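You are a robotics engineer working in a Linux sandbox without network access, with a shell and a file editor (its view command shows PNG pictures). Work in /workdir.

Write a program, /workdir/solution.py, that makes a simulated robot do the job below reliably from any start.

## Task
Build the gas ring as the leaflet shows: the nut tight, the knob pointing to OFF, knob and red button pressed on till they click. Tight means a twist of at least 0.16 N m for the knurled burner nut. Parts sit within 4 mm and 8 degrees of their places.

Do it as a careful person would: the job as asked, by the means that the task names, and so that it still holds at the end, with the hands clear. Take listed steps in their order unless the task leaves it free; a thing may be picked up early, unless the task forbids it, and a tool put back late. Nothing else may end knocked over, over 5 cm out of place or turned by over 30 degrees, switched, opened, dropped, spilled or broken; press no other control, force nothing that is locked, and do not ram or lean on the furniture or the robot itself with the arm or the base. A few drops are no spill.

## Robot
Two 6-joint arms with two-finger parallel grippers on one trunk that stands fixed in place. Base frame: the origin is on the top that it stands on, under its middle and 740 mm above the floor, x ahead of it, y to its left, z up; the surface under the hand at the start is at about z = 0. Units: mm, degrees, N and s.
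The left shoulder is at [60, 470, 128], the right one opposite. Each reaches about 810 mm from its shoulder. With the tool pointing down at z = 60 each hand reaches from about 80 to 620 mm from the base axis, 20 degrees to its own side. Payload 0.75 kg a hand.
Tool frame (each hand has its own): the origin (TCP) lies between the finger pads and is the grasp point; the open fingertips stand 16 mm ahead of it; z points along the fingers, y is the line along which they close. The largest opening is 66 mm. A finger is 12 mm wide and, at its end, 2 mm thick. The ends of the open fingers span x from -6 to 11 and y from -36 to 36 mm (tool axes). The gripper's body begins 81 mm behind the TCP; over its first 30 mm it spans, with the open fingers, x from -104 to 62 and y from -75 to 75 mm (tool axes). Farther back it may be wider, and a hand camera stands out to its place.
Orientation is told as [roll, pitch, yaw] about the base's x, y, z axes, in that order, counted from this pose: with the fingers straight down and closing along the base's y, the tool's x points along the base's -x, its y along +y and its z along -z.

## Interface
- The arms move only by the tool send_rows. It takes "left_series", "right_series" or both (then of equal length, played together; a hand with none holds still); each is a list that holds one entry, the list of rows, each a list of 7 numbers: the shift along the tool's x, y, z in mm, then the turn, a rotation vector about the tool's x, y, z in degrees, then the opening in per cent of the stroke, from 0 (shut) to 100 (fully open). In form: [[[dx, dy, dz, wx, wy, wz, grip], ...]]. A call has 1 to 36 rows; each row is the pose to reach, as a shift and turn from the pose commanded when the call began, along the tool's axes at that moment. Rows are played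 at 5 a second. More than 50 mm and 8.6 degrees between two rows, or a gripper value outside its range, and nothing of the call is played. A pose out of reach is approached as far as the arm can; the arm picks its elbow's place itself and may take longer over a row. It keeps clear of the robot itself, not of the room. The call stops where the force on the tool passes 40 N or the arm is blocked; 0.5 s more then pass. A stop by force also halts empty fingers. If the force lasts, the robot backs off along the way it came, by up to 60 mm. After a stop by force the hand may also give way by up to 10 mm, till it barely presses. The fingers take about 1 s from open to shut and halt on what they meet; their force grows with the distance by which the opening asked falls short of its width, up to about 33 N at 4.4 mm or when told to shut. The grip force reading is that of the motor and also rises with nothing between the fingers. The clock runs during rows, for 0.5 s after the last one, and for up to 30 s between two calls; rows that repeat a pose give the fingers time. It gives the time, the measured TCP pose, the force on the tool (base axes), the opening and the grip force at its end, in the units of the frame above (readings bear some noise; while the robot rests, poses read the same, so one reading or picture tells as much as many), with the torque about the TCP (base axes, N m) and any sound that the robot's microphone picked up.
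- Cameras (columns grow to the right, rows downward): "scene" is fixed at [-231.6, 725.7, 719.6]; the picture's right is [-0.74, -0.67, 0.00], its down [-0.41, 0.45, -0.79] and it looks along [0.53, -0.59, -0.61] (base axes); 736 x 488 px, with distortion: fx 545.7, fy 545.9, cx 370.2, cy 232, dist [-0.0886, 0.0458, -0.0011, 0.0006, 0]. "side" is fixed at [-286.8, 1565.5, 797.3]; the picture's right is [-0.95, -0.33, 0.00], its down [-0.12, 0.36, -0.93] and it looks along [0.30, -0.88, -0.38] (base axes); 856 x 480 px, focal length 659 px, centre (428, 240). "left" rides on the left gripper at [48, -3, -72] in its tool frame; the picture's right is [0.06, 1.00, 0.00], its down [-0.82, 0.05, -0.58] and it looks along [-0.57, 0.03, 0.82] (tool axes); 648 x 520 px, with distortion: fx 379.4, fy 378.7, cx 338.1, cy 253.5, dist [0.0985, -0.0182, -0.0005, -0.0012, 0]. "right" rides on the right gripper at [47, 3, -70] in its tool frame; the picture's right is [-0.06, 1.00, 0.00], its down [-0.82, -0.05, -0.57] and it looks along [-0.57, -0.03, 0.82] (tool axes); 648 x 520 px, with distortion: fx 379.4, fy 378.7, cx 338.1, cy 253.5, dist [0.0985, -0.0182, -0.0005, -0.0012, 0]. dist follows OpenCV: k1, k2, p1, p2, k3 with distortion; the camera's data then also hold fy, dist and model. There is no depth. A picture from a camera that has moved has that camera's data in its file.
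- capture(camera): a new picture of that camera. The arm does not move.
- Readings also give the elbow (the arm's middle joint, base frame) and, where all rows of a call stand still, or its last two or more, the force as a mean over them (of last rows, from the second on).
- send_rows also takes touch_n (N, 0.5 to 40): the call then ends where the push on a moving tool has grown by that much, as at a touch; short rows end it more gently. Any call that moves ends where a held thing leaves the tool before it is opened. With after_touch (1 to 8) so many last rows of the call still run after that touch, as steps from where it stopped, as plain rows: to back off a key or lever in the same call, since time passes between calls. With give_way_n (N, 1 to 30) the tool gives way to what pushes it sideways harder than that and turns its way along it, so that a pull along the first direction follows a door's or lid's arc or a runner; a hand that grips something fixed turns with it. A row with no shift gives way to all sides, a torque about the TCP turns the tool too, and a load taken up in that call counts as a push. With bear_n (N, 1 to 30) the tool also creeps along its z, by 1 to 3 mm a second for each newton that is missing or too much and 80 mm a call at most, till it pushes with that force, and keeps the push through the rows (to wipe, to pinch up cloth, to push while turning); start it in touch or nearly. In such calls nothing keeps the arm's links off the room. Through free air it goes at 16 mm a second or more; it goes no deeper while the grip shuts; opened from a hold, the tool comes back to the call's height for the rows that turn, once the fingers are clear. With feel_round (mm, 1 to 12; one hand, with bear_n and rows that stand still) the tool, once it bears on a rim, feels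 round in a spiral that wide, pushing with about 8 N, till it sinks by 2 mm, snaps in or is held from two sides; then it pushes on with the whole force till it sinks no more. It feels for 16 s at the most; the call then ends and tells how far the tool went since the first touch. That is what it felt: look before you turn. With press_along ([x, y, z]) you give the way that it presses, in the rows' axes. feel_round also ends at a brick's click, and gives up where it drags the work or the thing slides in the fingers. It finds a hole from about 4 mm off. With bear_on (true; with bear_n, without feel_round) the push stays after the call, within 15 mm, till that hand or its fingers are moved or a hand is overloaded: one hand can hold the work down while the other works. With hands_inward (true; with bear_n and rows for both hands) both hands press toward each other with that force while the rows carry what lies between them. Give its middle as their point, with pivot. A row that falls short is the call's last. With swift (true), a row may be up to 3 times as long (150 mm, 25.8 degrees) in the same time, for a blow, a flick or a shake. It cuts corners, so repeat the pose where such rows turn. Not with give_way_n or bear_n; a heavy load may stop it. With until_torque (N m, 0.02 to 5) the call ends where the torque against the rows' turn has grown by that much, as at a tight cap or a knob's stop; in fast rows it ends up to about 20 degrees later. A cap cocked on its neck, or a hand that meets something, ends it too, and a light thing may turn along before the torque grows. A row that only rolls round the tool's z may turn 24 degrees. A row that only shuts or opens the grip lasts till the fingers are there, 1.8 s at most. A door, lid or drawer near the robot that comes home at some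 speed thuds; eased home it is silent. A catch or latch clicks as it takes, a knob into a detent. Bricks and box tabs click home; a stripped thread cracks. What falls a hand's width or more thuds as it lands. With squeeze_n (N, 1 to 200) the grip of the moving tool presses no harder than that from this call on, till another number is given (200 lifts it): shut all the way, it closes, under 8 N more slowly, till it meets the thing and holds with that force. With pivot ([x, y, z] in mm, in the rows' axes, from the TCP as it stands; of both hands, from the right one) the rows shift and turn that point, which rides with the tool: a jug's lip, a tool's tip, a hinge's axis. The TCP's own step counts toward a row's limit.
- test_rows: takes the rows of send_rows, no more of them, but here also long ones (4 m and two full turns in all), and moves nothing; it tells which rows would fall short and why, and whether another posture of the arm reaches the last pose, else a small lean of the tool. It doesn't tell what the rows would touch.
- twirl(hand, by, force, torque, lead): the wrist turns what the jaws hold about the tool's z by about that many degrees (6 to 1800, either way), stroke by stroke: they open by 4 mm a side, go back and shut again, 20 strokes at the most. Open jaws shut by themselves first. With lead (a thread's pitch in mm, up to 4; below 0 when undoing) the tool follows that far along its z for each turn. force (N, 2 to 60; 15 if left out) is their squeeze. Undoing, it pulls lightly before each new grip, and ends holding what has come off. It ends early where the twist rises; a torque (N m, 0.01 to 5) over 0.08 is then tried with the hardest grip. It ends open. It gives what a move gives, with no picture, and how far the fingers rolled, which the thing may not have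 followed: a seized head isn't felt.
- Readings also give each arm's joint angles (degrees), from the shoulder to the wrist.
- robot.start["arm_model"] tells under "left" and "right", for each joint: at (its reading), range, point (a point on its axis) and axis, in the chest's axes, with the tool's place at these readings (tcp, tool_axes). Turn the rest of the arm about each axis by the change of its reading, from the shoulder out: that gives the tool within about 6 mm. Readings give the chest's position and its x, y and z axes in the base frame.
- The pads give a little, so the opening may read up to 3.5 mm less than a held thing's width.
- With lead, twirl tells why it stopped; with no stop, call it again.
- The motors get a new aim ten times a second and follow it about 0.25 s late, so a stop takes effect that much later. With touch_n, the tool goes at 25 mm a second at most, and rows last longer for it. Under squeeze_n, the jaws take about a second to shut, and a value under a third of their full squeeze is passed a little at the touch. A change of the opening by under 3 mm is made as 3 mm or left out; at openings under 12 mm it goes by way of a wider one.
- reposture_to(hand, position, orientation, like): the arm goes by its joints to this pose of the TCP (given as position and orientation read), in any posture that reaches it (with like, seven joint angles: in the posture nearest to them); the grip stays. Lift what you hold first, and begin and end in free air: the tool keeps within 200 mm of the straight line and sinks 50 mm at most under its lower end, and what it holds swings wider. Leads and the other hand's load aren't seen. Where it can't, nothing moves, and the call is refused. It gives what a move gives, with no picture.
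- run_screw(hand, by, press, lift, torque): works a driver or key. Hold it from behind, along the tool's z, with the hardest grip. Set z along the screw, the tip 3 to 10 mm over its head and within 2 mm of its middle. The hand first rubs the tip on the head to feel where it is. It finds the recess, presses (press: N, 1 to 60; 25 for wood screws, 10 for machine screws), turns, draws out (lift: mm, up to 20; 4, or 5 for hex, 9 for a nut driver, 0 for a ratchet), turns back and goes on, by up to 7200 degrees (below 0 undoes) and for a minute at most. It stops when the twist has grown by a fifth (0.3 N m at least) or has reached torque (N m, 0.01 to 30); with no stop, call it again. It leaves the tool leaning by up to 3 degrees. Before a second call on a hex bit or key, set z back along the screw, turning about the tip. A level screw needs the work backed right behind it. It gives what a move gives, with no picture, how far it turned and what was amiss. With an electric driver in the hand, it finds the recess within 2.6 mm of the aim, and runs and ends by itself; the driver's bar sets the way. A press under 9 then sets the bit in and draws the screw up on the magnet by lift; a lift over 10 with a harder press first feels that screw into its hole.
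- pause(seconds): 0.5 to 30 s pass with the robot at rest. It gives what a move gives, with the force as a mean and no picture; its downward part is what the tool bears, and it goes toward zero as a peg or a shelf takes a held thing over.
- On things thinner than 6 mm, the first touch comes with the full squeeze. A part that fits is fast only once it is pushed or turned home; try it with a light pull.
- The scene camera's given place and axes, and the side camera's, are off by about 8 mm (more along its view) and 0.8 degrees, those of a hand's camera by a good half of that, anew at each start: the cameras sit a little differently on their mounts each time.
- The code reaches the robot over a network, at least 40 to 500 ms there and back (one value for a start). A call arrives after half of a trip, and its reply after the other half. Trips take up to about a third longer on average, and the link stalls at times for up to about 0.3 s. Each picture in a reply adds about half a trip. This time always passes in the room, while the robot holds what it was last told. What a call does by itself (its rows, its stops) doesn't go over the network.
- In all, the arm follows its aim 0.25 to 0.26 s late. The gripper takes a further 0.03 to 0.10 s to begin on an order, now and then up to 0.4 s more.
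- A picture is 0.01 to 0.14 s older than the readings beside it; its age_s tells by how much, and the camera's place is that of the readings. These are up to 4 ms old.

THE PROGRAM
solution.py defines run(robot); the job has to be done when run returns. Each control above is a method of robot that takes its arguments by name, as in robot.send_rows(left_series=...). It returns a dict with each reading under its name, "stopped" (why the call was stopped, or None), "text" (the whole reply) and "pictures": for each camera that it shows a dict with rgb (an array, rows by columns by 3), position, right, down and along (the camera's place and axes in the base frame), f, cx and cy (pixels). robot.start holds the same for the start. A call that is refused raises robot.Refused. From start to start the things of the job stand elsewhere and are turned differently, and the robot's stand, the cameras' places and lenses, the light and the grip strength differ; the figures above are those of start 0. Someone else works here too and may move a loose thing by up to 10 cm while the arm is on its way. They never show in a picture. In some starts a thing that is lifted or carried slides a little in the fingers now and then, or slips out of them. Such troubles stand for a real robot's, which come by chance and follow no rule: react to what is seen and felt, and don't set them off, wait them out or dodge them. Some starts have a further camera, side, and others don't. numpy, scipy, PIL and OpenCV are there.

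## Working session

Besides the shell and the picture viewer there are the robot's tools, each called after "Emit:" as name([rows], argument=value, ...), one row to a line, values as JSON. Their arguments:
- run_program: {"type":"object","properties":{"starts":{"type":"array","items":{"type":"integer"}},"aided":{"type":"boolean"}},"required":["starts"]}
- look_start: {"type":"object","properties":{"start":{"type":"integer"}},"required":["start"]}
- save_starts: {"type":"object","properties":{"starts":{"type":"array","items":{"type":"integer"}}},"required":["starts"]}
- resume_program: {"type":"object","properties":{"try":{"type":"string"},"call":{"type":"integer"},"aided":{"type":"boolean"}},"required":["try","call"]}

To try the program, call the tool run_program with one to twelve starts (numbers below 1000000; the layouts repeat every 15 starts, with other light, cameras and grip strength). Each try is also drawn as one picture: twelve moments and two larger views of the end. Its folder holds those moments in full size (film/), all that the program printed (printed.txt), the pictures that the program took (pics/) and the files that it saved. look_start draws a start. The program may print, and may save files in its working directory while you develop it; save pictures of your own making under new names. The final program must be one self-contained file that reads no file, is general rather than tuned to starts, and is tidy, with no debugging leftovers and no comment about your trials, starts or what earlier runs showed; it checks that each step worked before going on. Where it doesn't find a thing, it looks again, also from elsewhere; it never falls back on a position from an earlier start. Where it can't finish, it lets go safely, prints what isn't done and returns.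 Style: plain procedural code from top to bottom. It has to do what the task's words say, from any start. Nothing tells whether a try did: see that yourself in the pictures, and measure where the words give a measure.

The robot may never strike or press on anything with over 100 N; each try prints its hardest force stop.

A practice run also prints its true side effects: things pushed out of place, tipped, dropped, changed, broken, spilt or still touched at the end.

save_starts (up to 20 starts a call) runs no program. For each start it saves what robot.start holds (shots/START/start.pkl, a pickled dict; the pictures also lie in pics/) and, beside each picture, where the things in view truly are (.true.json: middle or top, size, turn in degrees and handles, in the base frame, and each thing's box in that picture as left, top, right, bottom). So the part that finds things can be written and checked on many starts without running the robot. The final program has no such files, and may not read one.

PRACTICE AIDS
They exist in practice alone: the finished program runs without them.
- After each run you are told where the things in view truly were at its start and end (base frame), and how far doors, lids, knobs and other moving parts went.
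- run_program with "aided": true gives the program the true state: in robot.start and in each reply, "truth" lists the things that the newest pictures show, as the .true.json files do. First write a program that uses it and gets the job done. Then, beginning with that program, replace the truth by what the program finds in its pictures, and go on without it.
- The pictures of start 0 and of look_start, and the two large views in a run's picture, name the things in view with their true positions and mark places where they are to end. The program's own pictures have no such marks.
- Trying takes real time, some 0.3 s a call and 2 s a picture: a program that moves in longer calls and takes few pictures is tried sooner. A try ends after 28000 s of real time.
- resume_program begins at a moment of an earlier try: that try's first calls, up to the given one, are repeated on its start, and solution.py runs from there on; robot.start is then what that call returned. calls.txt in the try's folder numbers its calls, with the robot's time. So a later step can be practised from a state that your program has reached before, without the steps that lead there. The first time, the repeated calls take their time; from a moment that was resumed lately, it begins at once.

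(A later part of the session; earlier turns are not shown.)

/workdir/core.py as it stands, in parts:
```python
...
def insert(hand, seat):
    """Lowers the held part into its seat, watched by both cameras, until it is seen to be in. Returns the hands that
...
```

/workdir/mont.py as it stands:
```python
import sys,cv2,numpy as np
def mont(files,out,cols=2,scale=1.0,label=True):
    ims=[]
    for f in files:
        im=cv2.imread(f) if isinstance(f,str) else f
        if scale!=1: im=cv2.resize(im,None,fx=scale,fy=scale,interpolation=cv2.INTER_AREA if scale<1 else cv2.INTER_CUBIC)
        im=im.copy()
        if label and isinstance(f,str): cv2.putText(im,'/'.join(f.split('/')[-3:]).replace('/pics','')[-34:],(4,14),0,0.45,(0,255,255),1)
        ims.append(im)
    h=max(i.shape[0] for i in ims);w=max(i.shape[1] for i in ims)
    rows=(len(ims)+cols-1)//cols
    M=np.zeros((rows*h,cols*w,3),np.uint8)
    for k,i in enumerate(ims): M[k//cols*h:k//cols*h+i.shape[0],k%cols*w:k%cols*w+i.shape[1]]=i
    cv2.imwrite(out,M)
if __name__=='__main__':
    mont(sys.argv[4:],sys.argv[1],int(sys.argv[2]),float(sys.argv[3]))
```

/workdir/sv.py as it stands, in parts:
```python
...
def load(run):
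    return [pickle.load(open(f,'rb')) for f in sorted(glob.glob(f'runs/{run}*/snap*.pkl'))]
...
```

```bash
cd /workdir; cat src/4_vision.py src/5_room.py
```

```text
# ---------------------------------------------------------------- pictures

# A tone is (warmth, greenness, brightness), counted from the mat's own tone. Each colour is a few clusters of tones,
# given by their mean and their spread.
COLOURS = {
    "mat": [(0.0, 0.0, 0.1, 0.04, 0.015, 0.45), (0.05, 0.01, -0.5, 0.07, 0.025, 0.5)],
    "wood": [(0.24, -0.1, 0.85, 0.12, 0.03, 0.17), (0.38, -0.125, 0.45, 0.09, 0.02, 0.22),
             (0.5, -0.1, 0.2, 0.07, 0.02, 0.25), (0.62, -0.09, -0.15, 0.08, 0.02, 0.3),
             (0.8, -0.06, -0.7, 0.12, 0.03, 0.4)],
    "blue": [(-0.53, -0.1, -0.2, 0.12, 0.025, 0.45), (-0.69, -0.07, -0.4, 0.08, 0.02, 0.35),
             (-0.65, -0.02, -0.9, 0.24, 0.03, 0.5)],
    "grey": [(-0.09, -0.13, -0.25, 0.06, 0.015, 0.45), (0.05, -0.125, -0.9, 0.11, 0.022, 0.5)],
    "black": [(-0.09, -0.17, -0.9, 0.06, 0.02, 0.55), (0.03, -0.15, -1.3, 0.1, 0.04, 0.4),
              (0.05, -0.17, -2.0, 0.2, 0.04, 0.5)],
    "rust": [(0.25, -0.16, -0.45, 0.08, 0.015, 0.4), (0.26, -0.15, -1.1, 0.1, 0.025, 0.5)],
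    "brass": [(0.8, 0.16, 0.3, 0.2, 0.05, 0.4), (1.2, 0.22, -0.3, 0.15, 0.04, 0.4), (1.35, 0.32, -0.9, 0.37, 0.12, 0.5)],
    "red": [(0.6, -0.37, 0.0, 0.28, 0.07, 0.7), (1.05, -0.58, -0.2, 0.21, 0.08, 0.4),
            (1.47, -0.7, -0.5, 0.2, 0.05, 0.4), (1.5, -0.54, -1.1, 0.26, 0.08, 0.5)],
    "white": [(0.01, -0.13, 0.7, 0.09, 0.02, 0.25), (0.15, -0.115, 0.25, 0.1, 0.015, 0.4)],
    "steel": [(0.01, -0.14, 0.3, 0.08, 0.02, 0.5), (0.2, -0.12, -0.35, 0.11, 0.02, 0.5)],
}
GROUNDS = ("mat", "wood", "blue")
TONE_LOW, TONE_STEP, TONE_COUNT = np.array([-1.5, -0.8, -2.6]), np.array([0.03, 0.015, 0.15]), (128, 96, 26)


def colour_tables():
    """For each colour and each cell of the tone space, how surely that tone shows the colour; the last entry
    stands for burnt-out pixels."""
    cells = TONE_LOW + TONE_STEP * (np.indices(TONE_COUNT).reshape(3, -1).T + 0.5)
    density = {colour: sum(np.exp(-0.5 * np.square((cells - c[:3]) / c[3:]).sum(1)) / np.prod(c[3:])
                           for c in clusters) / len(clusters) for colour, clusters in COLOURS.items()}
    weight = {colour: 1 if colour in GROUNDS else 0.1 for colour in COLOURS}
    total = sum(weight[colour] * density[colour] for colour in COLOURS) + 0.3
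    burnt_out = {"white": 0.5, "wood": 0.6, "steel": 0.5}
    return {colour: np.float32(np.r_[own / (total + (1 - weight[colour]) * own), burnt_out.get(colour, 0)])
            for colour, own in density.items()}


COLOUR_TABLES = colour_tables()


def tones_of(rgb):
    red, green, blue = cv2.split(np.log(cv2.GaussianBlur(rgb.astype(np.float32), (0, 0), 1.0) + 4))
    return cv2.merge([red - blue, green - (red + blue) / 2, (red + green + blue) / 3])


def mat_tone(tones):
    """The colour of the mat in a picture, or None if little of it shows."""
    sample = tones[::3, ::3].reshape(-1, 3)
    green = sample[(np.abs(sample[:, 0] - 0.1) < 0.25) & (np.abs(sample[:, 1] - 0.17) < 0.07) & (sample[:, 2] > 3.5)]
    return np.median(green, axis=0) if len(green) > 0.04 * len(sample) else None


def tone_cells(tones):
    cells = np.moveaxis(((tones - TONE_LOW) / TONE_STEP).astype(np.int32), -1, 0)
    return np.ravel_multi_index(cells, TONE_COUNT, mode="clip").astype(np.int32)


def camera_of(shot):
    arm = job.arms[shot.hand]
    return forward(shot.hand, shot.joints + arm.offsets) @ arm.mount


def finger_mask(shot):
    mask = np.zeros(shot.image.shape[:2], np.uint8)
    to_camera = inv(job.arms[shot.hand].mount)
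    for _, vertices, faces in finger_solids(shot.width, base=True):
        pixels = project(shot.lens, apply(to_camera, surface_points(vertices[faces], 8)))
        cv2.fillConvexPoly(mask, cv2.convexHull(np.clip(pixels, -3000, 3000).astype(np.int32)), 1)
    return cv2.dilate(mask, np.ones((7, 7), np.uint8)) > 0


def look(hand):
    arm = job.arms[hand]
    picture = job.robot.capture(camera=hand)["pictures"][hand]
    lens = SimpleNamespace(fx=picture["f"], fy=picture.get("fy", picture["f"]), cx=picture["cx"], cy=picture["cy"],
                           dist=np.array(picture.get("dist", np.zeros(5)), float))
    if arm.mount is None:
        given = pose(picture["position"])
        given[:3, :3] = Rotation.from_matrix(np.c_[picture["right"], picture["down"], picture["along"]]).as_matrix()
        arm.mount = arm.given_mount = inv(arm.read) @ given
    tones = tones_of(picture["rgb"])
    tone = mat_tone(tones)
    if tone is not None:
        arm.tones.append(tone)
    shot = SimpleNamespace(hand=hand, lens=lens, joints=arm.joints, width=arm.width,
                           image=cv2.GaussianBlur(picture["rgb"], (0, 0), 0.6),
                           cells=tone_cells(tones - np.median(arm.tones or [(0.08, 0.16, 4.7)], axis=0)))
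    shot.cells[shot.image.min(2) > 225] = -1
    shot.blocked = finger_mask(shot)
    return shot


def likeness(shot, colour):
    """For each pixel, from 0 to 1, how surely it shows this colour."""
    return COLOUR_TABLES[colour][shot.cells]


def in_picture(shot, points):
    """Which points, given in the camera's axes, lie in the picture and not behind the fingers."""
    pixels = np.round(project(shot.lens, points)).astype(int)
    size = np.array(shot.blocked.shape[::-1])
    inside = (pixels > 3).all(1) & (pixels < size - 4).all(1) & (norm(points[:, :2], axis=1) < 1.3 * points[:, 2])
    inside[inside] = ~shot.blocked[pixels[inside, 1], pixels[inside, 0]]
    return inside


def hidden(mesh, M, points):
    """Which points lie behind a mesh; M and the points are in the camera's axes."""
    quads, normals = apply(M, mesh.vertices)[mesh.faces], mesh.normals @ M[:3, :3].T
    distance = (quads[:, 0] * normals).sum(1)
    facing = (distance < 0) & (quads[:, :, 2].min(1) > 5)
    quads, normals, distance = quads[facing], normals[facing], distance[facing]
    ranges = norm(points, axis=1)
    rays = points / ranges[:, None]
    through = np.ones((len(points), len(quads)), bool)
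    for k in range(4):
        through &= rays @ np.cross(quads[:, k], quads[:, (k + 1) % 4]).T <= 1e-9
    i, j = np.nonzero(through)
    behind = np.zeros(len(points), bool)
    behind[i[distance[j] / np.minimum((rays[i] * normals[j]).sum(1), -1e-9) < ranges[i] - 0.6]] = True
    return behind


def visible_edges(shot, mesh, M, screens=()):
    """Points along the edges of a mesh that show in the shot, with their pixels and outward normals."""
    vertices = apply(M, mesh.vertices)
    front = (vertices[mesh.faces[:, 0]] * (mesh.normals @ M[:3, :3].T)).sum(1) < 0
    a, b, face, twin = mesh.edges.T
    rim = front[face] != front[twin]
    shown = np.nonzero((rim | mesh.sharp & front[face]) & (np.maximum(vertices[a, 2], vertices[b, 2]) > 15))[0]
    ranges = np.maximum(norm(vertices[a[shown]] + vertices[b[shown]], axis=1) / 2, 40)
    lengths = norm(vertices[a[shown]] - vertices[b[shown]], axis=1) * shot.lens.fx / ranges
    ends = np.r_[0, np.cumsum(lengths)]
    along = np.arange(0.5, ends[-1], np.clip(ends[-1] / 900, 2.5, 7))
    k = np.searchsorted(ends, along) - 1
    edge, share = shown[k], (along - ends[k]) / lengths[k]
    runs = mesh.vertices[b[edge]] - mesh.vertices[a[edge]]
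    points = mesh.vertices[a[edge]] + runs * share[:, None]
    keep = in_picture(shot, apply(M, points))
    for screen, S in [(mesh, M), *screens]:
        keep[keep] = ~hidden(screen, S, apply(M, points[keep]))
    edge, points, runs = edge[keep], points[keep], runs[keep]
    pixels = project(shot.lens, apply(M, points))
    runs = project(shot.lens, apply(M, points + 0.1 * runs / norm(runs, axis=1, keepdims=True))) - pixels
    runs *= (np.where(front[face[edge]], 1, -1) / (norm(runs, axis=1) + 1e-9))[:, None]
    return SimpleNamespace(points=points, pixels=pixels, normals=np.c_[-runs[:, 1], runs[:, 0]], rim=rim[edge],
                           colours=mesh.colours[np.where(front[face[edge]], face[edge], twin[edge])])


def slopes(image, edges, reach):
    """How an image changes along the normals of edge points, at each half pixel within reach."""
    offsets = np.arange(-reach - 1.5, reach + 1.6, 0.5)
    total = 0
    for side in (-1.5, 0, 1.5):
        centres = edges.pixels + side * edges.normals[:, ::-1] * (1, -1)
        grid = (centres[:, None] + edges.normals[:, None] * offsets[:, None]).astype(np.float32)
        total = total + np.float32(cv2.remap(image, grid, None, cv2.INTER_LINEAR, borderMode=cv2.BORDER_REPLICATE))
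    return offsets[2:-2], (total[:, 4:] + total[:, 3:-1] - total[:, 1:-3] - total[:, :-4]) / 6


def match_edges(shot, mesh, M, reach, screens=()):
    """Finds the picture's edge near each edge point. A long reach takes only rims, by their colour."""
    edges = visible_edges(shot, mesh, M, screens)
    edges.found, edges.offsets = np.zeros(len(edges.points), bool), np.zeros(len(edges.points))
    if len(edges.points) == 0:
        return edges
    offsets, change = slopes(shot.image, edges, reach)
    strength = norm(change, axis=2)
    if reach > 6:
        strength[:] = 0
        for colour in set(edges.colours[edges.rim]) & set(COLOURS):
            own = edges.rim & (edges.colours == colour)
            strength[own] = -30 * slopes(likeness(shot, colour), edges, reach)[1][own]
    before, middle, after = strength[:, :-2], strength[:, 1:-1], strength[:, 2:]
    peaks = np.where((middle >= before) & (middle > after) & (middle > 4), middle, 0)
    best = (np.sqrt(peaks) * np.exp(-(offsets[1:-1] / reach) ** 2)).argmax(1)
    before, middle, after, peak = (v[np.arange(len(best)), best] for v in (before, middle, after, peaks))
    edges.found = peak > 0
    edges.offsets = offsets[1:-1][best] + 0.25 * (before - after) / np.minimum(before - 2 * middle + after, -1e-6)
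    return edges


def fit(terms, spread, reaches, start=None):
    """Fits meshes to pictures. Each term is (shot, mesh, place, screens): place(x) gives the mesh's pose in the
    camera's axes for the unknowns x, which are expected within `spread` of zero. Returns x and, for each term,
    the share of its edge points that meet an edge of the picture, and their number."""
    spread = np.array(spread, float)
    x = np.zeros(len(spread)) if start is None else np.array(start, float)
    for reach in reaches:
        rows, misses, weights, agreement = [], [], [], []
        for shot, mesh, place, screens in terms:
            M = place(x)
            edges = match_edges(shot, mesh, M, reach, screens)
            agreement.append((np.sum(edges.found & (np.abs(edges.offsets) < 1.2)) / max(len(edges.found), 1),
                              len(edges.found)))
            points, pixels, normals = (v[edges.found] for v in (edges.points, edges.pixels, edges.normals))
            moved = np.array([apply(place(x + step), points) for step in 0.01 * np.eye(len(x))])
            rows.append(((project(shot.lens, moved) - pixels) * normals).sum(2).T / 0.01)
            misses.append(edges.offsets[edges.found])
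            weights.append(np.full(len(points), min(0.4, 60 / max(len(points), 1)) * (3 / max(reach, 3))))
        rows, misses, weights = np.concatenate(rows), np.concatenate(misses), np.concatenate(weights)
        step = np.zeros(len(x))
        for scale in np.array([1, 0.5, 0.3, 0.25, 0.25, 0.25]) * reach:
            weighted = rows.T * (weights / (1 + ((rows @ step - misses) / scale) ** 2))
            step = np.linalg.solve(weighted @ rows + np.diag(spread ** -2), weighted @ misses - x / spread ** 2)
        x = x + step
    return x, np.array(agreement)


def match_colours(shot, mesh, T, span):
    """Slides the mesh's coloured silhouette over the picture by up to `span` pixels. Returns the pixel of its
    centre where it fits best, the area in square mm that speaks for it less that against it, and its whole area."""
    M = inv(camera_of(shot)) @ T
    vertices, centre = apply(M, mesh.vertices), apply(M, mesh.centre)
    pixels = np.clip(project(shot.lens, vertices), -300, np.array(shot.blocked.shape[::-1]) + 300)
    corner = np.floor(pixels.min(0)).astype(int)
    size = (np.ceil((pixels.max(0) - corner) / 2) + 1).astype(int)
    names, labels = np.unique(mesh.colours, return_inverse=True)
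    quads, canvas = vertices[mesh.faces], np.zeros(size[::-1], np.uint8)
    front = np.nonzero((quads[:, 0] * (mesh.normals @ M[:3, :3].T)).sum(1) < 0)[0]
    polygons = np.round((pixels - corner) * 8).astype(np.int32)[mesh.faces]
    for k in front[np.argsort(-norm(quads[front].mean(1), axis=1) + 100 * mesh.painted[front])]:
        cv2.fillConvexPoly(canvas, polygons[k], int(labels[k]) + 1, shift=4)
    wanted = [corner[k] - span + 2 * np.arange(size[k] + span) for k in (1, 0)]
    window = np.ix_(*(np.clip(wanted[k], 0, shot.blocked.shape[k] - 1) for k in (0, 1)))
    shown = ~shot.blocked[window] & (window[0] == wanted[0][:, None]) & (window[1] == wanted[1])
    votes = sum(cv2.matchTemplate((2 * COLOUR_TABLES[colour][shot.cells[window]] - 1) * shown,
                                  np.float32(canvas == label + 1), cv2.TM_CCORR)
                for label, colour in enumerate(names) if colour in COLOURS)
    shift = 2 * np.array(np.unravel_index(votes.argmax(), votes.shape))[::-1] - span
    cell = (2 * centre[2] / shot.lens.fx) ** 2
    return project(shot.lens, centre) + shift, votes.max() * cell, np.count_nonzero(canvas) * cell


def slide_to_colours(shots, mesh, T, span, height_spread=1.0):
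    """T shifted to where the shots show the mesh's colours, and how much of them it covers."""
    centre = apply(T, mesh.centre)
    normal = np.diag([1e-4, 1e-4, height_spread ** -2])
    target, total = normal @ centre, 0
    for shot in shots:
        camera = camera_of(shot)
        reach = int(span * shot.lens.fx / norm(centre - camera[:3, 3]) / 2) * 2
        pixel, votes, area = match_colours(shot, mesh, T, reach)
        ray = on_plane(shot.lens, camera, pixel, 0)[0] - camera[:3, 3]
        across = (np.eye(3) - np.outer(ray, ray) / ray.dot(ray)) * np.clip(votes / area, 0.01, 1) ** 2
        normal, target, total = normal + across, target + across @ camera[:3, 3], total + votes
    return pose(np.linalg.solve(normal, target) - centre) @ T, total / len(shots)
# ---------------------------------------------------------------- keeping clear

def column(x, y, radius, height):
    return lathe("other", [(radius, 0), (radius, height), (0, height)], 16, pose((x, y, 0)))


ROBOT = shape(column(0, 0, 48, 55), column(0, 0, 25, 400), *[column(x, y, radius, height) for x, y, _ in SHOULDER.values()
                                                             for radius, height in [(100, 25), (62, 150)]])
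MAT_BORDER = MAT.cloud[(np.abs(MAT.cloud[:, :2]) > (145, 395)).any(1) & (MAT.cloud[:, 2] > -1)]
HAND_BODY = shape(block("other", -104, 62, -75, 75, -200, -81), block("other", 30, 70, -25, 25, -110, -58),
                  block("other", -21, 36, -55, 55, -81, -42))
HAND_CORNERS = np.array([*itertools.product((-104, 66), (-75, 75), (-81, -200)), (70, 0, -58)], float)


def off_the_mat(points):
    """How far points lie outside the mat along its x and its y; below zero is inside."""
    return np.abs(apply(inv(job.mat), points)[..., :2]) - MAT.vertices[:, :2].max(0)


def above_ground(points):
    """How high points are over the mat or the table."""
    return points[..., 2] - (MAT_TOP if job.mat is None else np.where(off_the_mat(points).max(-1) < 0, MAT_TOP, 0))


def obstacles(but=None):
    """Points on everything that stands on the table, but for one part."""
    clouds = [ROBOT.cloud[::5], *job.scenery]
    clouds += [apply(job.stand, STAND.cloud)] if job.stand is not None else []
    clouds += [apply(part.pose, part.kind.mesh.cloud) for part in job.parts if part is not but and not part.held]
    return np.concatenate(clouds)


def hand_cloud(T, opening):
    return apply(T, np.r_[shape(*finger_solids(opening, base=True)).cloud, HAND_BODY.cloud[::11]])


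def arm_cloud(hand):
    """Points on a hand and on what it holds."""
    arm = job.arms[hand]
    load = [apply(arm.load.pose, arm.load.kind.mesh.cloud)] if arm.load else []
    return np.concatenate([hand_cloud(tool(hand), arm.width), *load])


def gap_to(T, opening, cloud):
    """About how far the hand at pose T stays from the cloud's points, up to 40 mm."""
    x, y, z = inv(T)[:3, :3] @ (cloud - T[:3, 3]).T
    near = (z < 56) & (z > -240) & (np.abs(x + 17) < 127) & (np.abs(y) < 115)
    x, y, z, half = x[near], np.abs(y[near]), z[near], opening / 2
    back = np.clip((16 - z) / 50, 0, 1)
    finger = np.maximum.reduce([z - 16, -36 - z, 0.93 * (-1.4 - 18 * back - x), x - 8.6 - 9.5 * back,
                                half + 5 * back - y, 0.9 * (y - half - 2 - 24 * back)])
    base = np.maximum.reduce([z + 34, -81 - z, -21 - x, x - 36, y - half - 42])
    camera = np.maximum.reduce([z + 58, -110 - z, 30 - x, x - 70, y - 25])
    body = np.maximum.reduce([z + 81, -200 - z, -104 - x, x - 62, y - 75])
    return np.minimum.reduce([finger, base, camera, body]).min(initial=40)


def clearance(T, opening, cloud):
    """The same for the cloud and the table."""
    tips = [(x, side * (opening / 2 + 2), 16) for x in (-1.4, 8.6) for side in (-1, 1)]
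    return min(gap_to(T, opening, cloud), above_ground(apply(T, np.r_[HAND_CORNERS, tips])).min())


def accepted(hand, poses):
    """Whether the robot finds that the hand can go through these poses without meeting the robot's own body."""
    arm = job.arms[hand]
    picked = np.array(poses)[np.unique(np.linspace(0, len(poses) - 1, 36).astype(int))]
    rows = rows_for(hand, joints_for(hand, picked) - arm.offsets)
    return "would fall short" not in job.robot.test_rows(**{hand + "_series": [rows]})["text"]


def way_to(hand, T):
    """Tool poses along the lowest way to T that keeps the hand and its load clear of everything, or None."""
    arm, start, cloud = job.arms[hand], tool(hand), np.r_[obstacles(), arm_cloud(other(hand))]
    tree = cKDTree(cloud) if arm.load else None

    def room(P):
        gap = clearance(P, arm.opening, cloud)
        if arm.load:
            carried = apply(P @ arm.seating, arm.load.kind.mesh.cloud[::4])
            gap = min(gap, tree.query(carried, distance_upper_bound=40)[0].min(), above_ground(carried).min())
        return gap

    needed = min(15, room(start) - 2, room(T) - 2)
    lowest = min(start[2, 3], T[2, 3])
    for height in np.arange(lowest, max(lowest + 1, 300), 20):
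        poses = swing(hand, start, T, height)
        if joint_room(hand, poses).min() > -4 and all(room(P) >= needed for P in poses) and accepted(hand, poses):
            return poses
    return None


def home(hand):
    return yaw(-15 * side_of(hand), (300, side_of(hand) * 480, 240)) @ FINGERS_DOWN


def go(hand, T):
    """Takes the hand to T; if there is no straight way, then from higher up or from a high pose on its own side."""
    if job.arms[hand].adrift:
        renew_command(hand)
    for stop in (None, rise(60) @ tool(hand), home(hand)):
        if stop is not None and (poses := way_to(hand, stop)) is not None:
            follow(hand, joints_for(hand, poses))
        if (poses := way_to(hand, T)) is not None:
            return follow(hand, joints_for(hand, poses))["done"]
    return False


def go_home(hand):
    return norm(step_between(tool(hand), home(hand))) < 40 or go(hand, home(hand))


def travel(hand, T):
    """Like go, after the other hand has made room."""
    go_home(other(hand))
    return go(hand, T)
```

```bash
cd /workdir; cat src/6_survey.py src/7_parts.py; cat harness.py build.py vm.py
```

```text
# ---------------------------------------------------------------- calibration and survey

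GRID = np.stack(np.meshgrid(np.arange(-150, 700, 3.0), np.arange(-680, 680, 3.0), indexing="ij"), -1)
SIGHT_LINE = pose((48, 0, -72)) @ pitch(-18)  # from the hand camera past the fingertips, in the tool's axes
ARM_SPREAD = [2.5, 1.2, 1.2, 4, 2.5, 4] + [4, 4, 8, 0.5, 0.5, 0.5]  # joint offsets, then the camera's seat
CALIBRATION_SPREAD = np.array(ARM_SPREAD * 2 + [1e4] * 6)
STAND_VIEWS = [(0, 300, -10, 22), (0, 280, 45, 25), (-110, 230, 60, 18), (-120, 190, 0, 18), (-80, 240, -60, 18),
               (0, 280, -50, 22), (0, 290, 0, 48)]  # (x on the stand, distance, bearing, slant)
TABLE_VIEWS = [(330, 200, 390, 0, 15), (450, 370, 400, 0, 15), (250, 430, 400, 0, 10), (110, 310, 390, 20, 8),
               (150, 170, 380, 0, 12)]  # (x, y on the hand's own side, distance, bearing, slant)


def viewpoint(hand, target, distance, turn=0.0, slant=18.0):
    """The tool pose whose camera looks at the target from a distance, slanted away from the shoulder."""
    facing = yaw(bearing(target - SHOULDER[hand]) + turn, target) @ pitch(-slant) @ FINGERS_DOWN
    return facing @ rise(-distance) @ inv(SIGHT_LINE)


def view(hand, target, distance, turn=0.0, slant=18.0):
    """Takes a picture of the target from the nearest viewpoint that can be reached, or returns None."""
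    choices = itertools.product((0, 10, 20, -10, 30), (0, 25, -25, 50, -50), (0, -30, 40))
    for more_slant, more_turn, farther in sorted(choices, key=lambda c: norm(np.array(c) / (10, 25, 30))):
        T = viewpoint(hand, np.array(target, float), distance + farther, turn + more_turn, slant + more_slant)
        if joint_room(hand, T) > 0 and clearance(T, job.arms[hand].opening, obstacles()) > 15 and travel(hand, T):
            return look(hand)
    return None


def top_view(shots, colour, height):
    """A map over GRID of how surely the level plane at that height has the colour; NaN where no shot sees it."""
    points = np.concatenate([GRID, np.full(GRID.shape[:2] + (1,), height)], -1).reshape(-1, 3)
    total, weights = np.zeros(len(points)), np.zeros(len(points))
    for shot in shots:
        local = apply(inv(camera_of(shot)), points)
        seen = in_picture(shot, local)
        column, row = np.round(project(shot.lens, local[seen])).astype(int).T
        weight = (300 / norm(local[seen], axis=1)) ** 4
        total[seen] += weight * likeness(shot, colour)[row, column]
        weights[seen] += weight
    return np.where(weights > 0.02, total / (weights + 1e-9), np.nan).reshape(GRID.shape[:2])


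def patches(mask, join=1):
    """The connected patches of a mask over GRID as arrays of points, largest first."""
    count, labels = cv2.connectedComponents(cv2.dilate(np.uint8(mask), np.ones((join, join), np.uint8)))
    return sorted((GRID[mask & (labels == k)] for k in range(1, count)), key=len, reverse=True)


def sight_stand(shot, guesses):
    """The stand's pose in the camera's axes, searched around the guesses, or None."""
    T = max((slide_to_colours([shot], STAND, guess, 70) for guess in guesses), key=lambda found: found[1])[0]
    to_camera = inv(camera_of(shot))
    best = (0.55, None)
    for turn in (0, 4, -4):
        def place(x):
            return to_camera @ nudge(T @ yaw(turn), x, (0, 0, 50))
        x, agreement = fit([(shot, STAND, place, ())], [15, 15, 15, 5, 5, 5], (24, 16, 12, 8, 8, 5, 4, 3, 3))
        if agreement[0, 0] > best[0] and agreement[0, 1] > 150:
            best = (agreement[0, 0], place(x))
        if best[0] > 0.72:
            break
    return best[1]


def find_stand(hand):
    """Looks over the table until the stand is found. Returns the shot and the stand's pose in its camera's axes."""
    for x, y, turn in [(290, 30, 0), (290, 30, 30), (300, 200, 0), (420, 50, 0), (170, 50, 0), (300, -120, 0)]:
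        shot = view(hand, (x, side_of(hand) * y, 60), 380, side_of(hand) * turn, 25)
        blue = patches(top_view([shot], "blue", 60) > 0.5, 3) if shot else []
        if blue and len(blue[0]) > 500:
            centre = np.r_[cv2.minEnclosingCircle(np.float32(blue[0]))[0], MAT_TOP]
            M = sight_stand(shot, [yaw(angle, centre) for angle in range(0, 360, 10)])
            if M is not None:
                return shot, M
    raise Unfinished("the stand was not found")


def adopt(x):
    """Takes x as the calibration: both arms' errors, then the places of the stand and the mat."""
    for arm, errors in zip(job.arms.values(), x[:24].reshape(2, 12)):
        arm.offsets, arm.mount = errors[:6], arm.given_mount @ pose(errors[6:9], errors[9:])
    job.stand, job.mat = (yaw(angle, (px, py, MAT_TOP)) for px, py, angle in x[24:].reshape(2, 3))
    job.calibration = x


def calibrate_roughly(sightings):
    """Makes the calibration agree with the stand's poses as the cameras saw them."""
    def misses(x):
        adopt(x)
        steps = [step_between(M @ rise(150), inv(camera_of(shot)) @ job.stand @ rise(150)) for shot, M in sightings]
        return np.r_[np.ravel(np.array(steps) / (0.7, 0.7, 0.7, 0.2, 0.2, 0.2)), x / CALIBRATION_SPREAD]
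    adopt(least_squares(misses, job.calibration, loss="soft_l1", f_scale=2, max_nfev=12,
                        x_scale=np.minimum(CALIBRATION_SPREAD, 5)).x)


def calibrate_finely(shots):
    """Makes the calibration agree with the edges of the stand, the mat and the fingers in all shots."""
    green = np.concatenate([patch for patch in patches(top_view(shots, "mat", MAT_TOP) > 0.6) if len(patch) > 300])
    middle, size, angle = cv2.minAreaRect(np.float32(green))
    x = np.r_[job.calibration[:27], middle, (angle + (0 if size[0] < size[1] else 90) + 90) % 180 - 90]
    adopt(x)

    def placing(shot, name):
        def place(step):
            adopt(x + step)
            return inv(camera_of(shot)) @ getattr(job, name) if name else inv(job.arms[shot.hand].mount)
        return place

    terms = [(shot, STAND, placing(shot, "stand"), ()) for shot in shots]
    terms += [(shot, MAT, placing(shot, "mat"), [(STAND, inv(camera_of(shot)) @ job.stand)]) for shot in shots]
    for hand in HANDS:
        for shot in [shot for shot in shots if shot.hand == hand][:3]:
            bare = SimpleNamespace(**{**vars(shot), "blocked": np.zeros_like(shot.blocked)})
            terms.append((bare, shape(*finger_solids(shot.width)), placing(shot, None), ()))
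    step, agreement = fit(terms, CALIBRATION_SPREAD, (20, 10, 6, 4, 3, 2))
    adopt(x + step)
    return agreement


def survey(hand):
    shots = [view(hand, (x, side_of(hand) * y, 10), distance, side_of(hand) * turn, slant)
             for x, y, distance, turn, slant in TABLE_VIEWS]
    return [shot for shot in shots if shot]


def calibrate():
    """Finds the errors of the arms' readings and of the cameras' seats, and where the stand and the mat are."""
    sightings, shots = [], []
    for hand in HANDS:
        sightings.append(find_stand(hand))
        if len(sightings) == 1:
            first = camera_of(sightings[0][0]) @ sightings[0][1]
            adopt(np.r_[np.zeros(24), first[:2, 3], bearing(first[:3, 0]), np.zeros(3)])
        calibrate_roughly(sightings)
        for along, distance, turn, slant in STAND_VIEWS:
            shot = view(hand, apply(job.stand, (along, 0, 45)), distance, side_of(hand) * turn, slant)
            M = sight_stand(shot, [job.stand]) if shot else None
            if M is not None:
                sightings.append((shot, M))
                calibrate_roughly(sightings)
        if sum(shot.hand == hand for shot, _ in sightings) < 4:
            raise Unfinished(f"the {hand} camera could not be calibrated")
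        shots += survey(hand)
    shots += [shot for shot, _ in sightings]
    calibrate_finely(shots)
    return shots
# ---------------------------------------------------------------- finding the parts

UPRIGHT, INVERTED, LYING = np.eye(4), pitch(180), pitch(90)
ON_ITS_SIDES = [pose(turn=(90, 0, 0)), pose(turn=(-90, 0, 0))]


def grasps(centre, spins, width, gap, tilts, beyond=(5, 2.5), ahead=3.0):
    """Ways to hold a part about a centre: the fingers close across `width`, along the part's y turned by a spin, and
    are tilted about that line; their tips reach `beyond` the centre. Shallow grasps cost more."""
    return [SimpleNamespace(pose=yaw(spin, centre) @ pitch(tilt) @ FINGERS_DOWN @ pose((-ahead, 0, reach - 16)),
                            width=width, opening=min(width + 2 * gap, STROKE), cost=(beyond[0] - reach) / 3)
            for spin in spins for tilt in tilts for reach in beyond]


ALL_ROUND, FROM_BELOW = range(-180, 180, 10), range(75, 290, 15)

# radii: the part's ring seen from above; symmetry: the turn after which it looks the same, 0 for any; rests: how it
# may lie; seats: its places on the stand or the cross; entry and stop: how high over its seat it meets the mouth, and
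# where it stops unless it is screwed or pressed; steepest: the tilt of the hand allowed there.
DRIP_RING = SimpleNamespace(
    name="drip ring", mesh=RING, colours=["steel"], radii=(58, 104), symmetry=0, rests=[UPRIGHT, INVERTED],
    grasps=grasps((57.5, 0, 12), (90, 270), 3, 8, (-10, 0, 10), (6, 4)) + grasps((73.5, 0, 5), (90, 270), 35, 8, [180]),
    seats=[rise(49)], entry=23, stop=0, steepest=12)
BURNER_CROSS = SimpleNamespace(
    name="cross", mesh=CROSS, colours=["rust"], radii=(0, 40), symmetry=90, rests=[UPRIGHT, INVERTED],
    grasps=grasps((0, 0, 10), [45], 52, 7, (-10, -5, 0, 5, 10, 170, 180, 190), (6, 4)),
    seats=[rise(36)], entry=17, stop=0, steepest=12)
BURNER_NUT = SimpleNamespace(
    name="nut", mesh=NUT, colours=["brass"], radii=(0, 14), symmetry=0, rests=[UPRIGHT, LYING, INVERTED],
    grasps=grasps((0, 0, 9), [0], 28.4, 7, ALL_ROUND, (6, 4, 2), 0),
    seats=[rise(56)], entry=14, stop=6, steepest=22)
BURNER_HEAD = SimpleNamespace(
    name="head", mesh=HEAD, colours=["grey", "black"], radii=(0, 16), symmetry=0, rests=[UPRIGHT, LYING, INVERTED],
    grasps=grasps((0, 0, 21), [0], 30.6, 5, ALL_ROUND),
    seats=[pose(38 * heading(angle) + (0, 0, 8)) for angle in range(0, 360, 90)], entry=12, stop=0, steepest=25)
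PAN_SUPPORT = SimpleNamespace(
    name="support", mesh=SUPPORT, colours=["black"], radii=(0, 11), symmetry=360, rests=[UPRIGHT] + ON_ITS_SIDES,
    grasps=(grasps((-2, 0, 35), (0, 180), 8.6, 8, range(-45, 50, 5), (7, 4))
            + grasps((0, 0, 10), (90, 270), 19.8, 7, FROM_BELOW, (3, 1.5))),
    seats=[yaw(angle) @ pose((123.3, 0, 58.6)) for angle in SOCKET_ANGLES], entry=21.4, stop=0, steepest=46)
GAS_KNOB = SimpleNamespace(
    name="knob", mesh=KNOB, colours=["white"], radii=(0, 16), symmetry=360, rests=[UPRIGHT, *ON_ITS_SIDES, INVERTED],
    grasps=(grasps((0, 0, 20), (0, 180), 11, 8, range(-30, 35, 5), (5, 3))
            + grasps((0, 0, 6), range(0, 360, 15), 30.3, 6, FROM_BELOW, [4])),
    seats=[pose((*KNOB_SPINDLE, 37.1))], entry=9, stop=4, steepest=20)
RED_BUTTON = SimpleNamespace(
    name="button", mesh=BUTTON, colours=["red"], radii=(0, 10), symmetry=0, rests=[UPRIGHT, LYING, INVERTED],
    grasps=grasps((0, 0, 11), [0], 18.3, 7, ALL_ROUND, (6, 3)) + grasps((0, 0, 5), [0], 18.3, 7, FROM_BELOW, (4, 2)),
    seats=[pose((*BUTTON_SPINDLE, 37.1))], entry=9, stop=4, steepest=20)
KINDS = [DRIP_RING, BURNER_CROSS, BURNER_NUT, BURNER_HEAD, PAN_SUPPORT, GAS_KNOB, RED_BUTTON]  # in the leaflet's order


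def set_down(mesh, turned, place):
    """The mesh, turned so, resting on the mat or the table with its centre over the place."""
    T = pose(np.r_[place[:2], 0] - apply(turned, mesh.centre)) @ turned
    return rise(-above_ground(apply(T, mesh.cloud)).min()) @ T


def resting_ways(kind, place):
    """The ways in which a part may lie at a place, as (rest, lean, turn) with the turn being the whole one."""
    leans = [np.eye(4)]
    outside = off_the_mat(np.r_[place[:2], 0])
    for axis in (0, 1):
        if abs(outside[axis]) < kind.radii[1] + 8 and outside[1 - axis] < 10:
            outward = job.mat[:3, axis] * np.sign((np.r_[place[:2], 0] - job.mat[:3, 3]) @ job.mat[:3, axis])
            steepest = np.degrees(np.arctan2(MAT_TOP, 0.8 * kind.radii[1]))
            leans += [pose(turn=np.cross((0, 0, 1), outward) * steepest * share) for share in (0.55, 1)]
    for number, rest in enumerate(kind.rests):
        period = kind.symmetry if abs(rest[2, 2]) > 0.9 else 360
        for lean in leans if number == 0 else leans[:1]:
            yield [lean @ yaw(angle) @ rest for angle in np.arange(0, max(period, 1), 12)]


def screens_for(shot, but):
    """The things of known pose that may hide a part in a shot."""
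    things = [(STAND, job.stand), (MAT_FITTINGS, job.mat)]
    things += [(part.kind.mesh, part.pose) for part in job.parts if (part.seat is not None or part.held) and part is not but]
    beside = other(shot.hand)
    if norm(tool(beside)[:3, 3] - home(beside)[:3, 3]) > 40:
        things.append((shape(*finger_solids(job.arms[beside].width, base=True)), tool(beside)))
    return [(mesh, inv(camera_of(shot)) @ T) for mesh, T in things]


def fit_part(kind, shots, T, spread, reaches=(10, 8, 5, 4, 3, 2.5), but=None):
    """Fits a part near T to the shots. Returns its pose, the share of its edges that agree, and the colour votes."""
    mesh = kind.mesh
    terms = [(shot, mesh, lambda x, M=inv(camera_of(shot)): M @ nudge(T, x, mesh.centre), screens_for(shot, but))
             for shot in shots]
    x, agreement = fit(terms, spread, reaches)
    T = nudge(T, x, mesh.centre)
    votes, area = np.mean([match_colours(shot, mesh, T, 0)[1:] for shot in shots], axis=0)
    share = agreement[:, 0] @ agreement[:, 1] / (agreement[:, 1].sum() + 5)
    return SimpleNamespace(pose=T, agreement=share, votes=votes, fill=votes / area)


def measure(kind, shots, place, span=25, but=None):
    """The best pose of a part of this kind near a place, among all the ways it may lie, or None."""
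    found = []
    for number, turns in enumerate(resting_ways(kind, place)):
        tries = [slide_to_colours(shots, kind.mesh, set_down(kind.mesh, turned, place), span, 8) for turned in turns]
        for T, votes in sorted(tries, key=lambda t: -t[1])[:3]:
            if votes > 0.7 * max([best.votes for best in found], default=0):
                found.append(fit_part(kind, shots, T, [5, 5, 4, 4, 4, 8], but=but))
                found[-1].bias = 0.05 * (number == 0)
    most = max([1.0] + [each.votes for each in found])
    best = max(found, key=lambda each: each.votes / most + each.agreement + each.bias, default=None)
    return best if best and best.agreement > 0.4 and best.fill > 0.15 else None


def best_shots(shots, point, count=3):
    """The nearest shots that show a point and its surroundings."""
    around = np.array([point + 14 * heading(angle) for angle in range(0, 360, 90)])
    seeing = [shot for shot in shots if in_picture(shot, apply(inv(camera_of(shot)), around)).all()]
    return sorted(seeing, key=lambda shot: norm(camera_of(shot)[:3, 3] - point))[:count]


def likely_places(kind, shots, height):
    """Places where the shots show something of the kind's colour and size at that height, best first."""
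    colour = np.nan_to_num(np.fmax.reduce([top_view(shots, name, height) for name in kind.colours]))
    inner, outer = kind.radii
    distance = 3 * norm(np.indices((81, 81)) - 40, axis=0)
    on, around = (distance >= inner) & (distance <= outer), (distance > outer + 3) & (distance < outer + 14)
    response = cv2.filter2D(np.float32(colour), -1, np.float32(on / on.sum() - 0.8 * around / around.sum()))
    peaks = (response == cv2.dilate(response, np.ones((9, 9), np.uint8))) & (response > 0.08) & job.table
    return [np.r_[place, height] for place in GRID[peaks][np.argsort(-response[peaks])]]


def taken(point, margin=6):
    """Whether a point lies on the stand or on a part whose pose is known."""
    clouds = [apply(job.stand, STAND.cloud)] + [apply(part.pose, part.kind.mesh.cloud) for part in job.parts]
    return norm(np.concatenate(clouds) - point, axis=1).min() < margin


def take_stock(shots, kinds):
    """Adds the parts that the shots show to those that are known."""
    for kind in kinds:
        height = MAT_TOP / 2 + 0.8 * kind.mesh.vertices[:, 2].max()
        for place in likely_places(kind, shots, height)[:25]:
            if sum(part.kind is kind for part in job.parts) == len(kind.seats):
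                break
            seeing = best_shots(shots, place)
            found = measure(kind, seeing, place, 45 if kind is PAN_SUPPORT else 15) if seeing and not taken(place, 14) else None
            if found and not any(norm(apply(found.pose, kind.mesh.centre) - apply(part.pose, part.kind.mesh.centre)) < 18 for part in job.parts):
                job.parts.append(SimpleNamespace(kind=kind, pose=found.pose, held=False, seat=None, found=found))


def map_table(shots):
    """Marks the free table top and enters the leaflet, the wall and the mat's holders as obstacles."""
    ground = np.nan_to_num(top_view(shots, "wood", 0)) + np.nan_to_num(top_view(shots, "mat", MAT_TOP))
    top = np.concatenate([patch for patch in patches(ground > 0.5) if len(patch) > 1000])
    near, far = np.percentile(top[:, 0], [0.2, 99.8])
    job.table = (GRID[..., 0] > near) & (GRID[..., 0] < far)
    for x, y, radius in [(0, 0, 55)] + [(x, y, 108) for x, y, _ in SHOULDER.values()]:
        job.table &= norm(GRID - (x, y), axis=2) > radius
    job.scenery = [shape(block("other", far, far + 1, -700, 700, 0, 400)).cloud[::40],
                   apply(job.mat, np.r_[MAT_FITTINGS.cloud, MAT_BORDER])]
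    behind = job.table & (off_the_mat(np.dstack([GRID, ground]))[..., 0] > 0) & (GRID[..., 0] > job.mat[0, 3])
    paper = patches(behind & (np.fmax(top_view(shots, "white", 0), top_view(shots, "steel", 0)) > 0.5) & (ground < 0.3))
    if paper and len(paper[0]) > 1500:
        foot = np.percentile(paper[0][:, 0], 0.5)
        sides = np.percentile(paper[0][paper[0][:, 0] < foot + 25, 1], [0, 100])
        job.scenery.append(shape(block("other", 0, 1, *sides, 0, 330, pitch(35, (foot, 0, 0)))).cloud[::8])
        job.table &= ~((GRID[..., 0] > foot) & (np.abs(GRID[..., 1] - sides.mean()) < np.ptp(sides) / 2 + 10))
"dev only: records what the program sees"
import pickle,time,sys,os,numpy as np,cv2,traceback
import core
from core import job
np.set_printoptions(precision=2,suppress=True,linewidth=200)
class Proxy:
    def __init__(s,robot):
        s.r=robot;s.start=robot.start;s.Refused=robot.Refused;s.calls=0;s.truth={};s.log=[];s.keep(robot.start)
    def keep(s,r):
        t=r.get('truth')
        if t:
            for th in (t if isinstance(t,list) else t.get('things',[])): s.truth.setdefault(th['name'],[]).append((s.calls,th))
    def __getattr__(s,n):
        def f(**kw):
            r=getattr(s.r,n)(**kw);s.calls+=1;s.keep(r)
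            if n!='capture':
                known=('stops so far','clock','left_','right_','chest','left joints','right joints')
                ex=[l for l in r['text'].split('\n') if l.strip() and not l.startswith(known)]
                if ex and n!='test_rows': print(f'   [{s.calls} {n}]',' | '.join(ex).replace('; the commanded pose is now the measured one','')[:400])
                s.log.append((s.calls,n,kw,{k:v for k,v in r.items() if k!='pictures'}))
            else: s.last_capture=r
            return r
        return f
_look=core.look;SH=[]
def look(hand):
    shot=_look(hand);shot.n=len(SH);shot.call=job.robot.calls;r=job.robot.last_capture
    SH.append(dict(hand=hand,lens=shot.lens,joints=shot.joints,width=shot.width,call=shot.call,tag=getattr(job,'tag',''),truth=r.get('truth'),
        tone=np.median(job.arms[hand].tones or [(0.08,0.16,4.7)],axis=0),offsets=job.arms[hand].offsets,mount=job.arms[hand].mount,
        jpg=None,png=cv2.imencode('.png',r['pictures'][hand]['rgb'][...,::-1])[1]))
    return shot
core.look=look
def state(): return {k:v for k,v in vars(job).items() if k not in('robot','debug','shots')}
def finish():
    pickle.dump(dict(shots=SH,state=state(),log=job.robot.log,truth=job.robot.truth),open('rec.pkl','wb'))
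def wrap(fn,quiet=False):
    def run(robot):
        t=time.process_time();out=sys.stdout
        if quiet: sys.stdout=open('log.txt','w',buffering=1)
        try: fn(Proxy(robot))
        except Exception: traceback.print_exc(file=sys.stdout);sys.stdout is out or traceback.print_exc(file=out)
        sys.stdout=out
        print('cpu',round(time.process_time()-t),'calls',job.robot.calls,'shots',len(SH));finish()
    return run
def note(*a,shot=None,mesh=None,M=None,screens=(),tag=None,base=False):
    f=lambda v:(f'{v:.2f}' if isinstance(v,(float,np.floating)) else str(np.round(v,2 if np.abs(v).max(initial=0)<1.01 else 1)) if isinstance(v,np.ndarray) else str(v))
    if a[0] is not None: print(f'[{job.robot.calls}]'+(f'#{shot.n}' if shot else ''),' '.join(' '.join(map(f,a)).split()),flush=True)
    if shot is not None:
        os.makedirs('vis',exist_ok=True);p=f'vis/{shot.n:03d}.jpg'
        im=cv2.imread(p) if os.path.exists(p) else np.ascontiguousarray(shot.image[...,::-1])
        if mesh is not None:
            for x,y in core.visible_edges(shot,mesh,M,screens).pixels: cv2.circle(im,(int(x*16),int(y*16)),8,(255,0,255) if base else (0,255,255),-1,cv2.LINE_AA,4)
        if not base: cv2.putText(im,f'{shot.n} {tag or a[0]}',(3,515),0,0.5,(0,255,255),1)
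        cv2.imwrite(p,im,[1,92])
def where(h,G,txt):
    a=job.arms[h];note(txt,core.step_between(G@a.seating,core.tool(h)@a.seating),'F',a.force,'w',a.width)
def tell(part):
    r=job.robot.last_capture.get('truth') or [];W=core.inv(job.mat@core.pose((-307,-20,-8)));c=core.apply(W@part.pose,part.kind.mesh.centre)
    r=[t for t in r if t['name'].endswith(part.kind.name)]
    if r:
        t=min(r,key=lambda t:core.norm(c-t['centre']));print('      truth',*map(int,t['centre']),'yaw',t['yaw'],'tilt',t['tilt'],'| mine',np.round(c,1),round(core.bearing((W@part.pose)[:3,0]),1),round(180-core.tilt_of(part.pose),1))
core.note=note;core.where=where;core.tell=tell
def checkpoint(name):
    "state that a resumed try can load"
    s=state();s['parts']=[dict(vars(p),kind=p.kind.name) for p in job.parts]
    s['arms']={h:dict(vars(a),load=[p is a.load for p in job.parts].index(True) if a.load else None) for h,a in job.arms.items()}
    pickle.dump(s,open(f'ck_{name}.pkl','wb'));print('checkpoint',name,'call',job.robot.calls)
core.checkpoint=checkpoint
def restore(robot,path):
    s=pickle.load(open('/workdir/runs/'+path+'.pkl','rb'));vars(job).clear();vars(job).update(s);job.robot=robot;K={k.name:k for k in core.KINDS}
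    job.parts=[core.SimpleNamespace(**dict(p,kind=K[p['kind']])) for p in s['parts']]
    job.arms={h:core.SimpleNamespace(**dict(a,load=None if a['load'] is None else job.parts[a['load']])) for h,a in s['arms'].items()}
    job.clicks=0
    for a in job.arms.values():
        if not hasattr(a,'sag'): a.sag=a.lags.mean(0);a.play=core.PLAY;a.adrift=True
    core.take_readings(robot.pause(seconds=0.5))
    for p in job.parts:
        if not hasattr(p,'seat'): p.seat=np.eye(4) if p.placed else None
def true_parts():
    W=lambda p:core.apply(job.mat@core.pose((-307,-20,-8)),p);T={}
    for n,l in job.robot.truth.items():
        for c,t in l:
            if n.endswith(('head','support')): T[(n,tuple(t['centre']))]=t
            else: T[n]=t
    return [(k,W(t['centre']),t) for k in core.KINDS for t in T.values() if t['name'].endswith(k.name)]
import glob
open('/workdir/core.py','w').write('\n\n'.join(open(f).read() for f in sorted(glob.glob('/workdir/src/*.py'))))
import sys,glob,cv2
from mont import mont
run=sorted(glob.glob(f'/workdir/runs/{sys.argv[1]}*'))[-1] if 'start' not in sys.argv[1] else '/workdir/runs/'+sys.argv[1]
ids=[int(a) for a in sys.argv[4:]];sc=float(sys.argv[3])
mont([cv2.imread(f'{run}/vis/{i:03d}.jpg') for i in ids],'/workdir/v/a.png',int(sys.argv[2]),sc)
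```

```bash
cd /workdir; python vm.py 025_start2 2 1.0 63 65 68 69; python - <<'E'
import pickle,sys
sys.path.insert(0,'/workdir')
r=pickle.load(open('runs/025_start2/rec.pkl','rb'))
for c,n,kw,rep in r['log'][-2:]:
    print(c,n,{k:v for k,v in kw.items() if 'series' not in k});print(rep['text']);print([k for k in rep])
E
```

```text
261 send_rows {'bear_n': 20, 'press_along': [-0.08342883393990565, -0.03938301387696475, 0.9957352097246509]}
clock: 1227.3
left_position: [189.5, 31.4, 75.4]
left_orientation: [0.9, 1.5, -173.8]
left_wrist_force: [-1.5, 9.2, 22.1]
left_mean force: [-1.92, 7.71, 19.09]
left_torque: [0.74, 0.06, 0.07]
left_grip_width: 11.1
left_grasp_force: 28.1
left_joint angles: [74.1, 23.1, 0.0, 87.5, -1.4, 68.2, -99.3]
left_elbow: [107.0, 304.0, 381.0]
right_position: [189.1, -119.1, 157.3]
right_orientation: [-0.6, -46.2, 91.4]
right_wrist_force: [0.4, -0.1, 0.2]
right_mean force: [-0.12, -0.06, 0.45]
right_torque: [-0.02, 0.02, 0.05]
right_grip_width: 65.8
right_grasp_force: 0.1
right_joint angles: [57.8, -15.4, 0.0, 132.7, 49.1, 31.1, -69.3]
right_elbow: [47.9, -489.2, 433.0]
left joints allow a turn about the tool's z of: [70.0, -270.0]
chest position: [0.0, 0.0, 128.1]
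chest axes: [[1.0, 0.0, 0.0001], [0.0, 1.0, 0.0], [-0.0001, 0.0, 1.0]]
heard: snap
['stopped', 'text', 'clock', 'left_position', 'left_orientation', 'left_wrist_force', 'left_mean force', 'left_torque', 'left_grip_width', 'left_grasp_force', 'left_joint angles', 'left_elbow', 'right_position', 'right_orientation', 'right_wrist_force', 'right_mean force', 'right_torque', 'right_grip_width', 'right_grasp_force', 'right_joint angles', 'right_elbow', "left joints allow a turn about the tool's z of", 'chest position', 'chest axes', 'heard', 'truth']
262 send_rows {'bear_n': 30, 'press_along': [-0.08661489398058979, -0.05345925481388672, 0.9948064978755793]}
clock: 1230.3
left_position: [189.5, 31.2, 75.4]
left_orientation: [2.0, 1.8, -173.7]
left_wrist_force: [-2.9, 13.0, 32.8]
left_mean force: [-3.45, 12.82, 31.03]
left_torque: [0.87, 0.25, 0.06]
left_grip_width: 11.4
left_grasp_force: 28.7
left_joint angles: [74.2, 22.4, 0.0, 88.7, -1.6, 66.7, -99.0]
left_elbow: [106.2, 306.8, 383.1]
right_position: [189.1, -119.1, 157.3]
right_orientation: [-0.6, -46.2, 91.4]
right_wrist_force: [-0.8, 0.0, -0.1]
right_mean force: [0.06, -0.04, 0.58]
right_torque: [-0.04, 0.05, 0.04]
right_grip_width: 65.8
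right_grasp_force: 0.0
right_joint angles: [57.8, -15.4, 0.0, 132.7, 49.1, 31.1, -69.3]
right_elbow: [47.9, -489.2, 433.0]
left joints allow a turn about the tool's z of: [70.0, -270.0]
chest position: [0.0, 0.0, 128.1]
chest axes: [[1.0, 0.0, 0.0002], [0.0, 1.0, 0.0], [-0.0002, 0.0, 1.0]]
['stopped', 'text', 'clock', 'left_position', 'left_orientation', 'left_wrist_force', 'left_mean force', 'left_torque', 'left_grip_width', 'left_grasp_force', 'left_joint angles', 'left_elbow', 'right_position', 'right_orientation', 'right_wrist_force', 'right_mean force', 'right_torque', 'right_grip_width', 'right_grasp_force', 'right_joint angles', 'right_elbow', "left joints allow a turn about the tool's z of", 'chest position', 'chest axes', 'truth']
```

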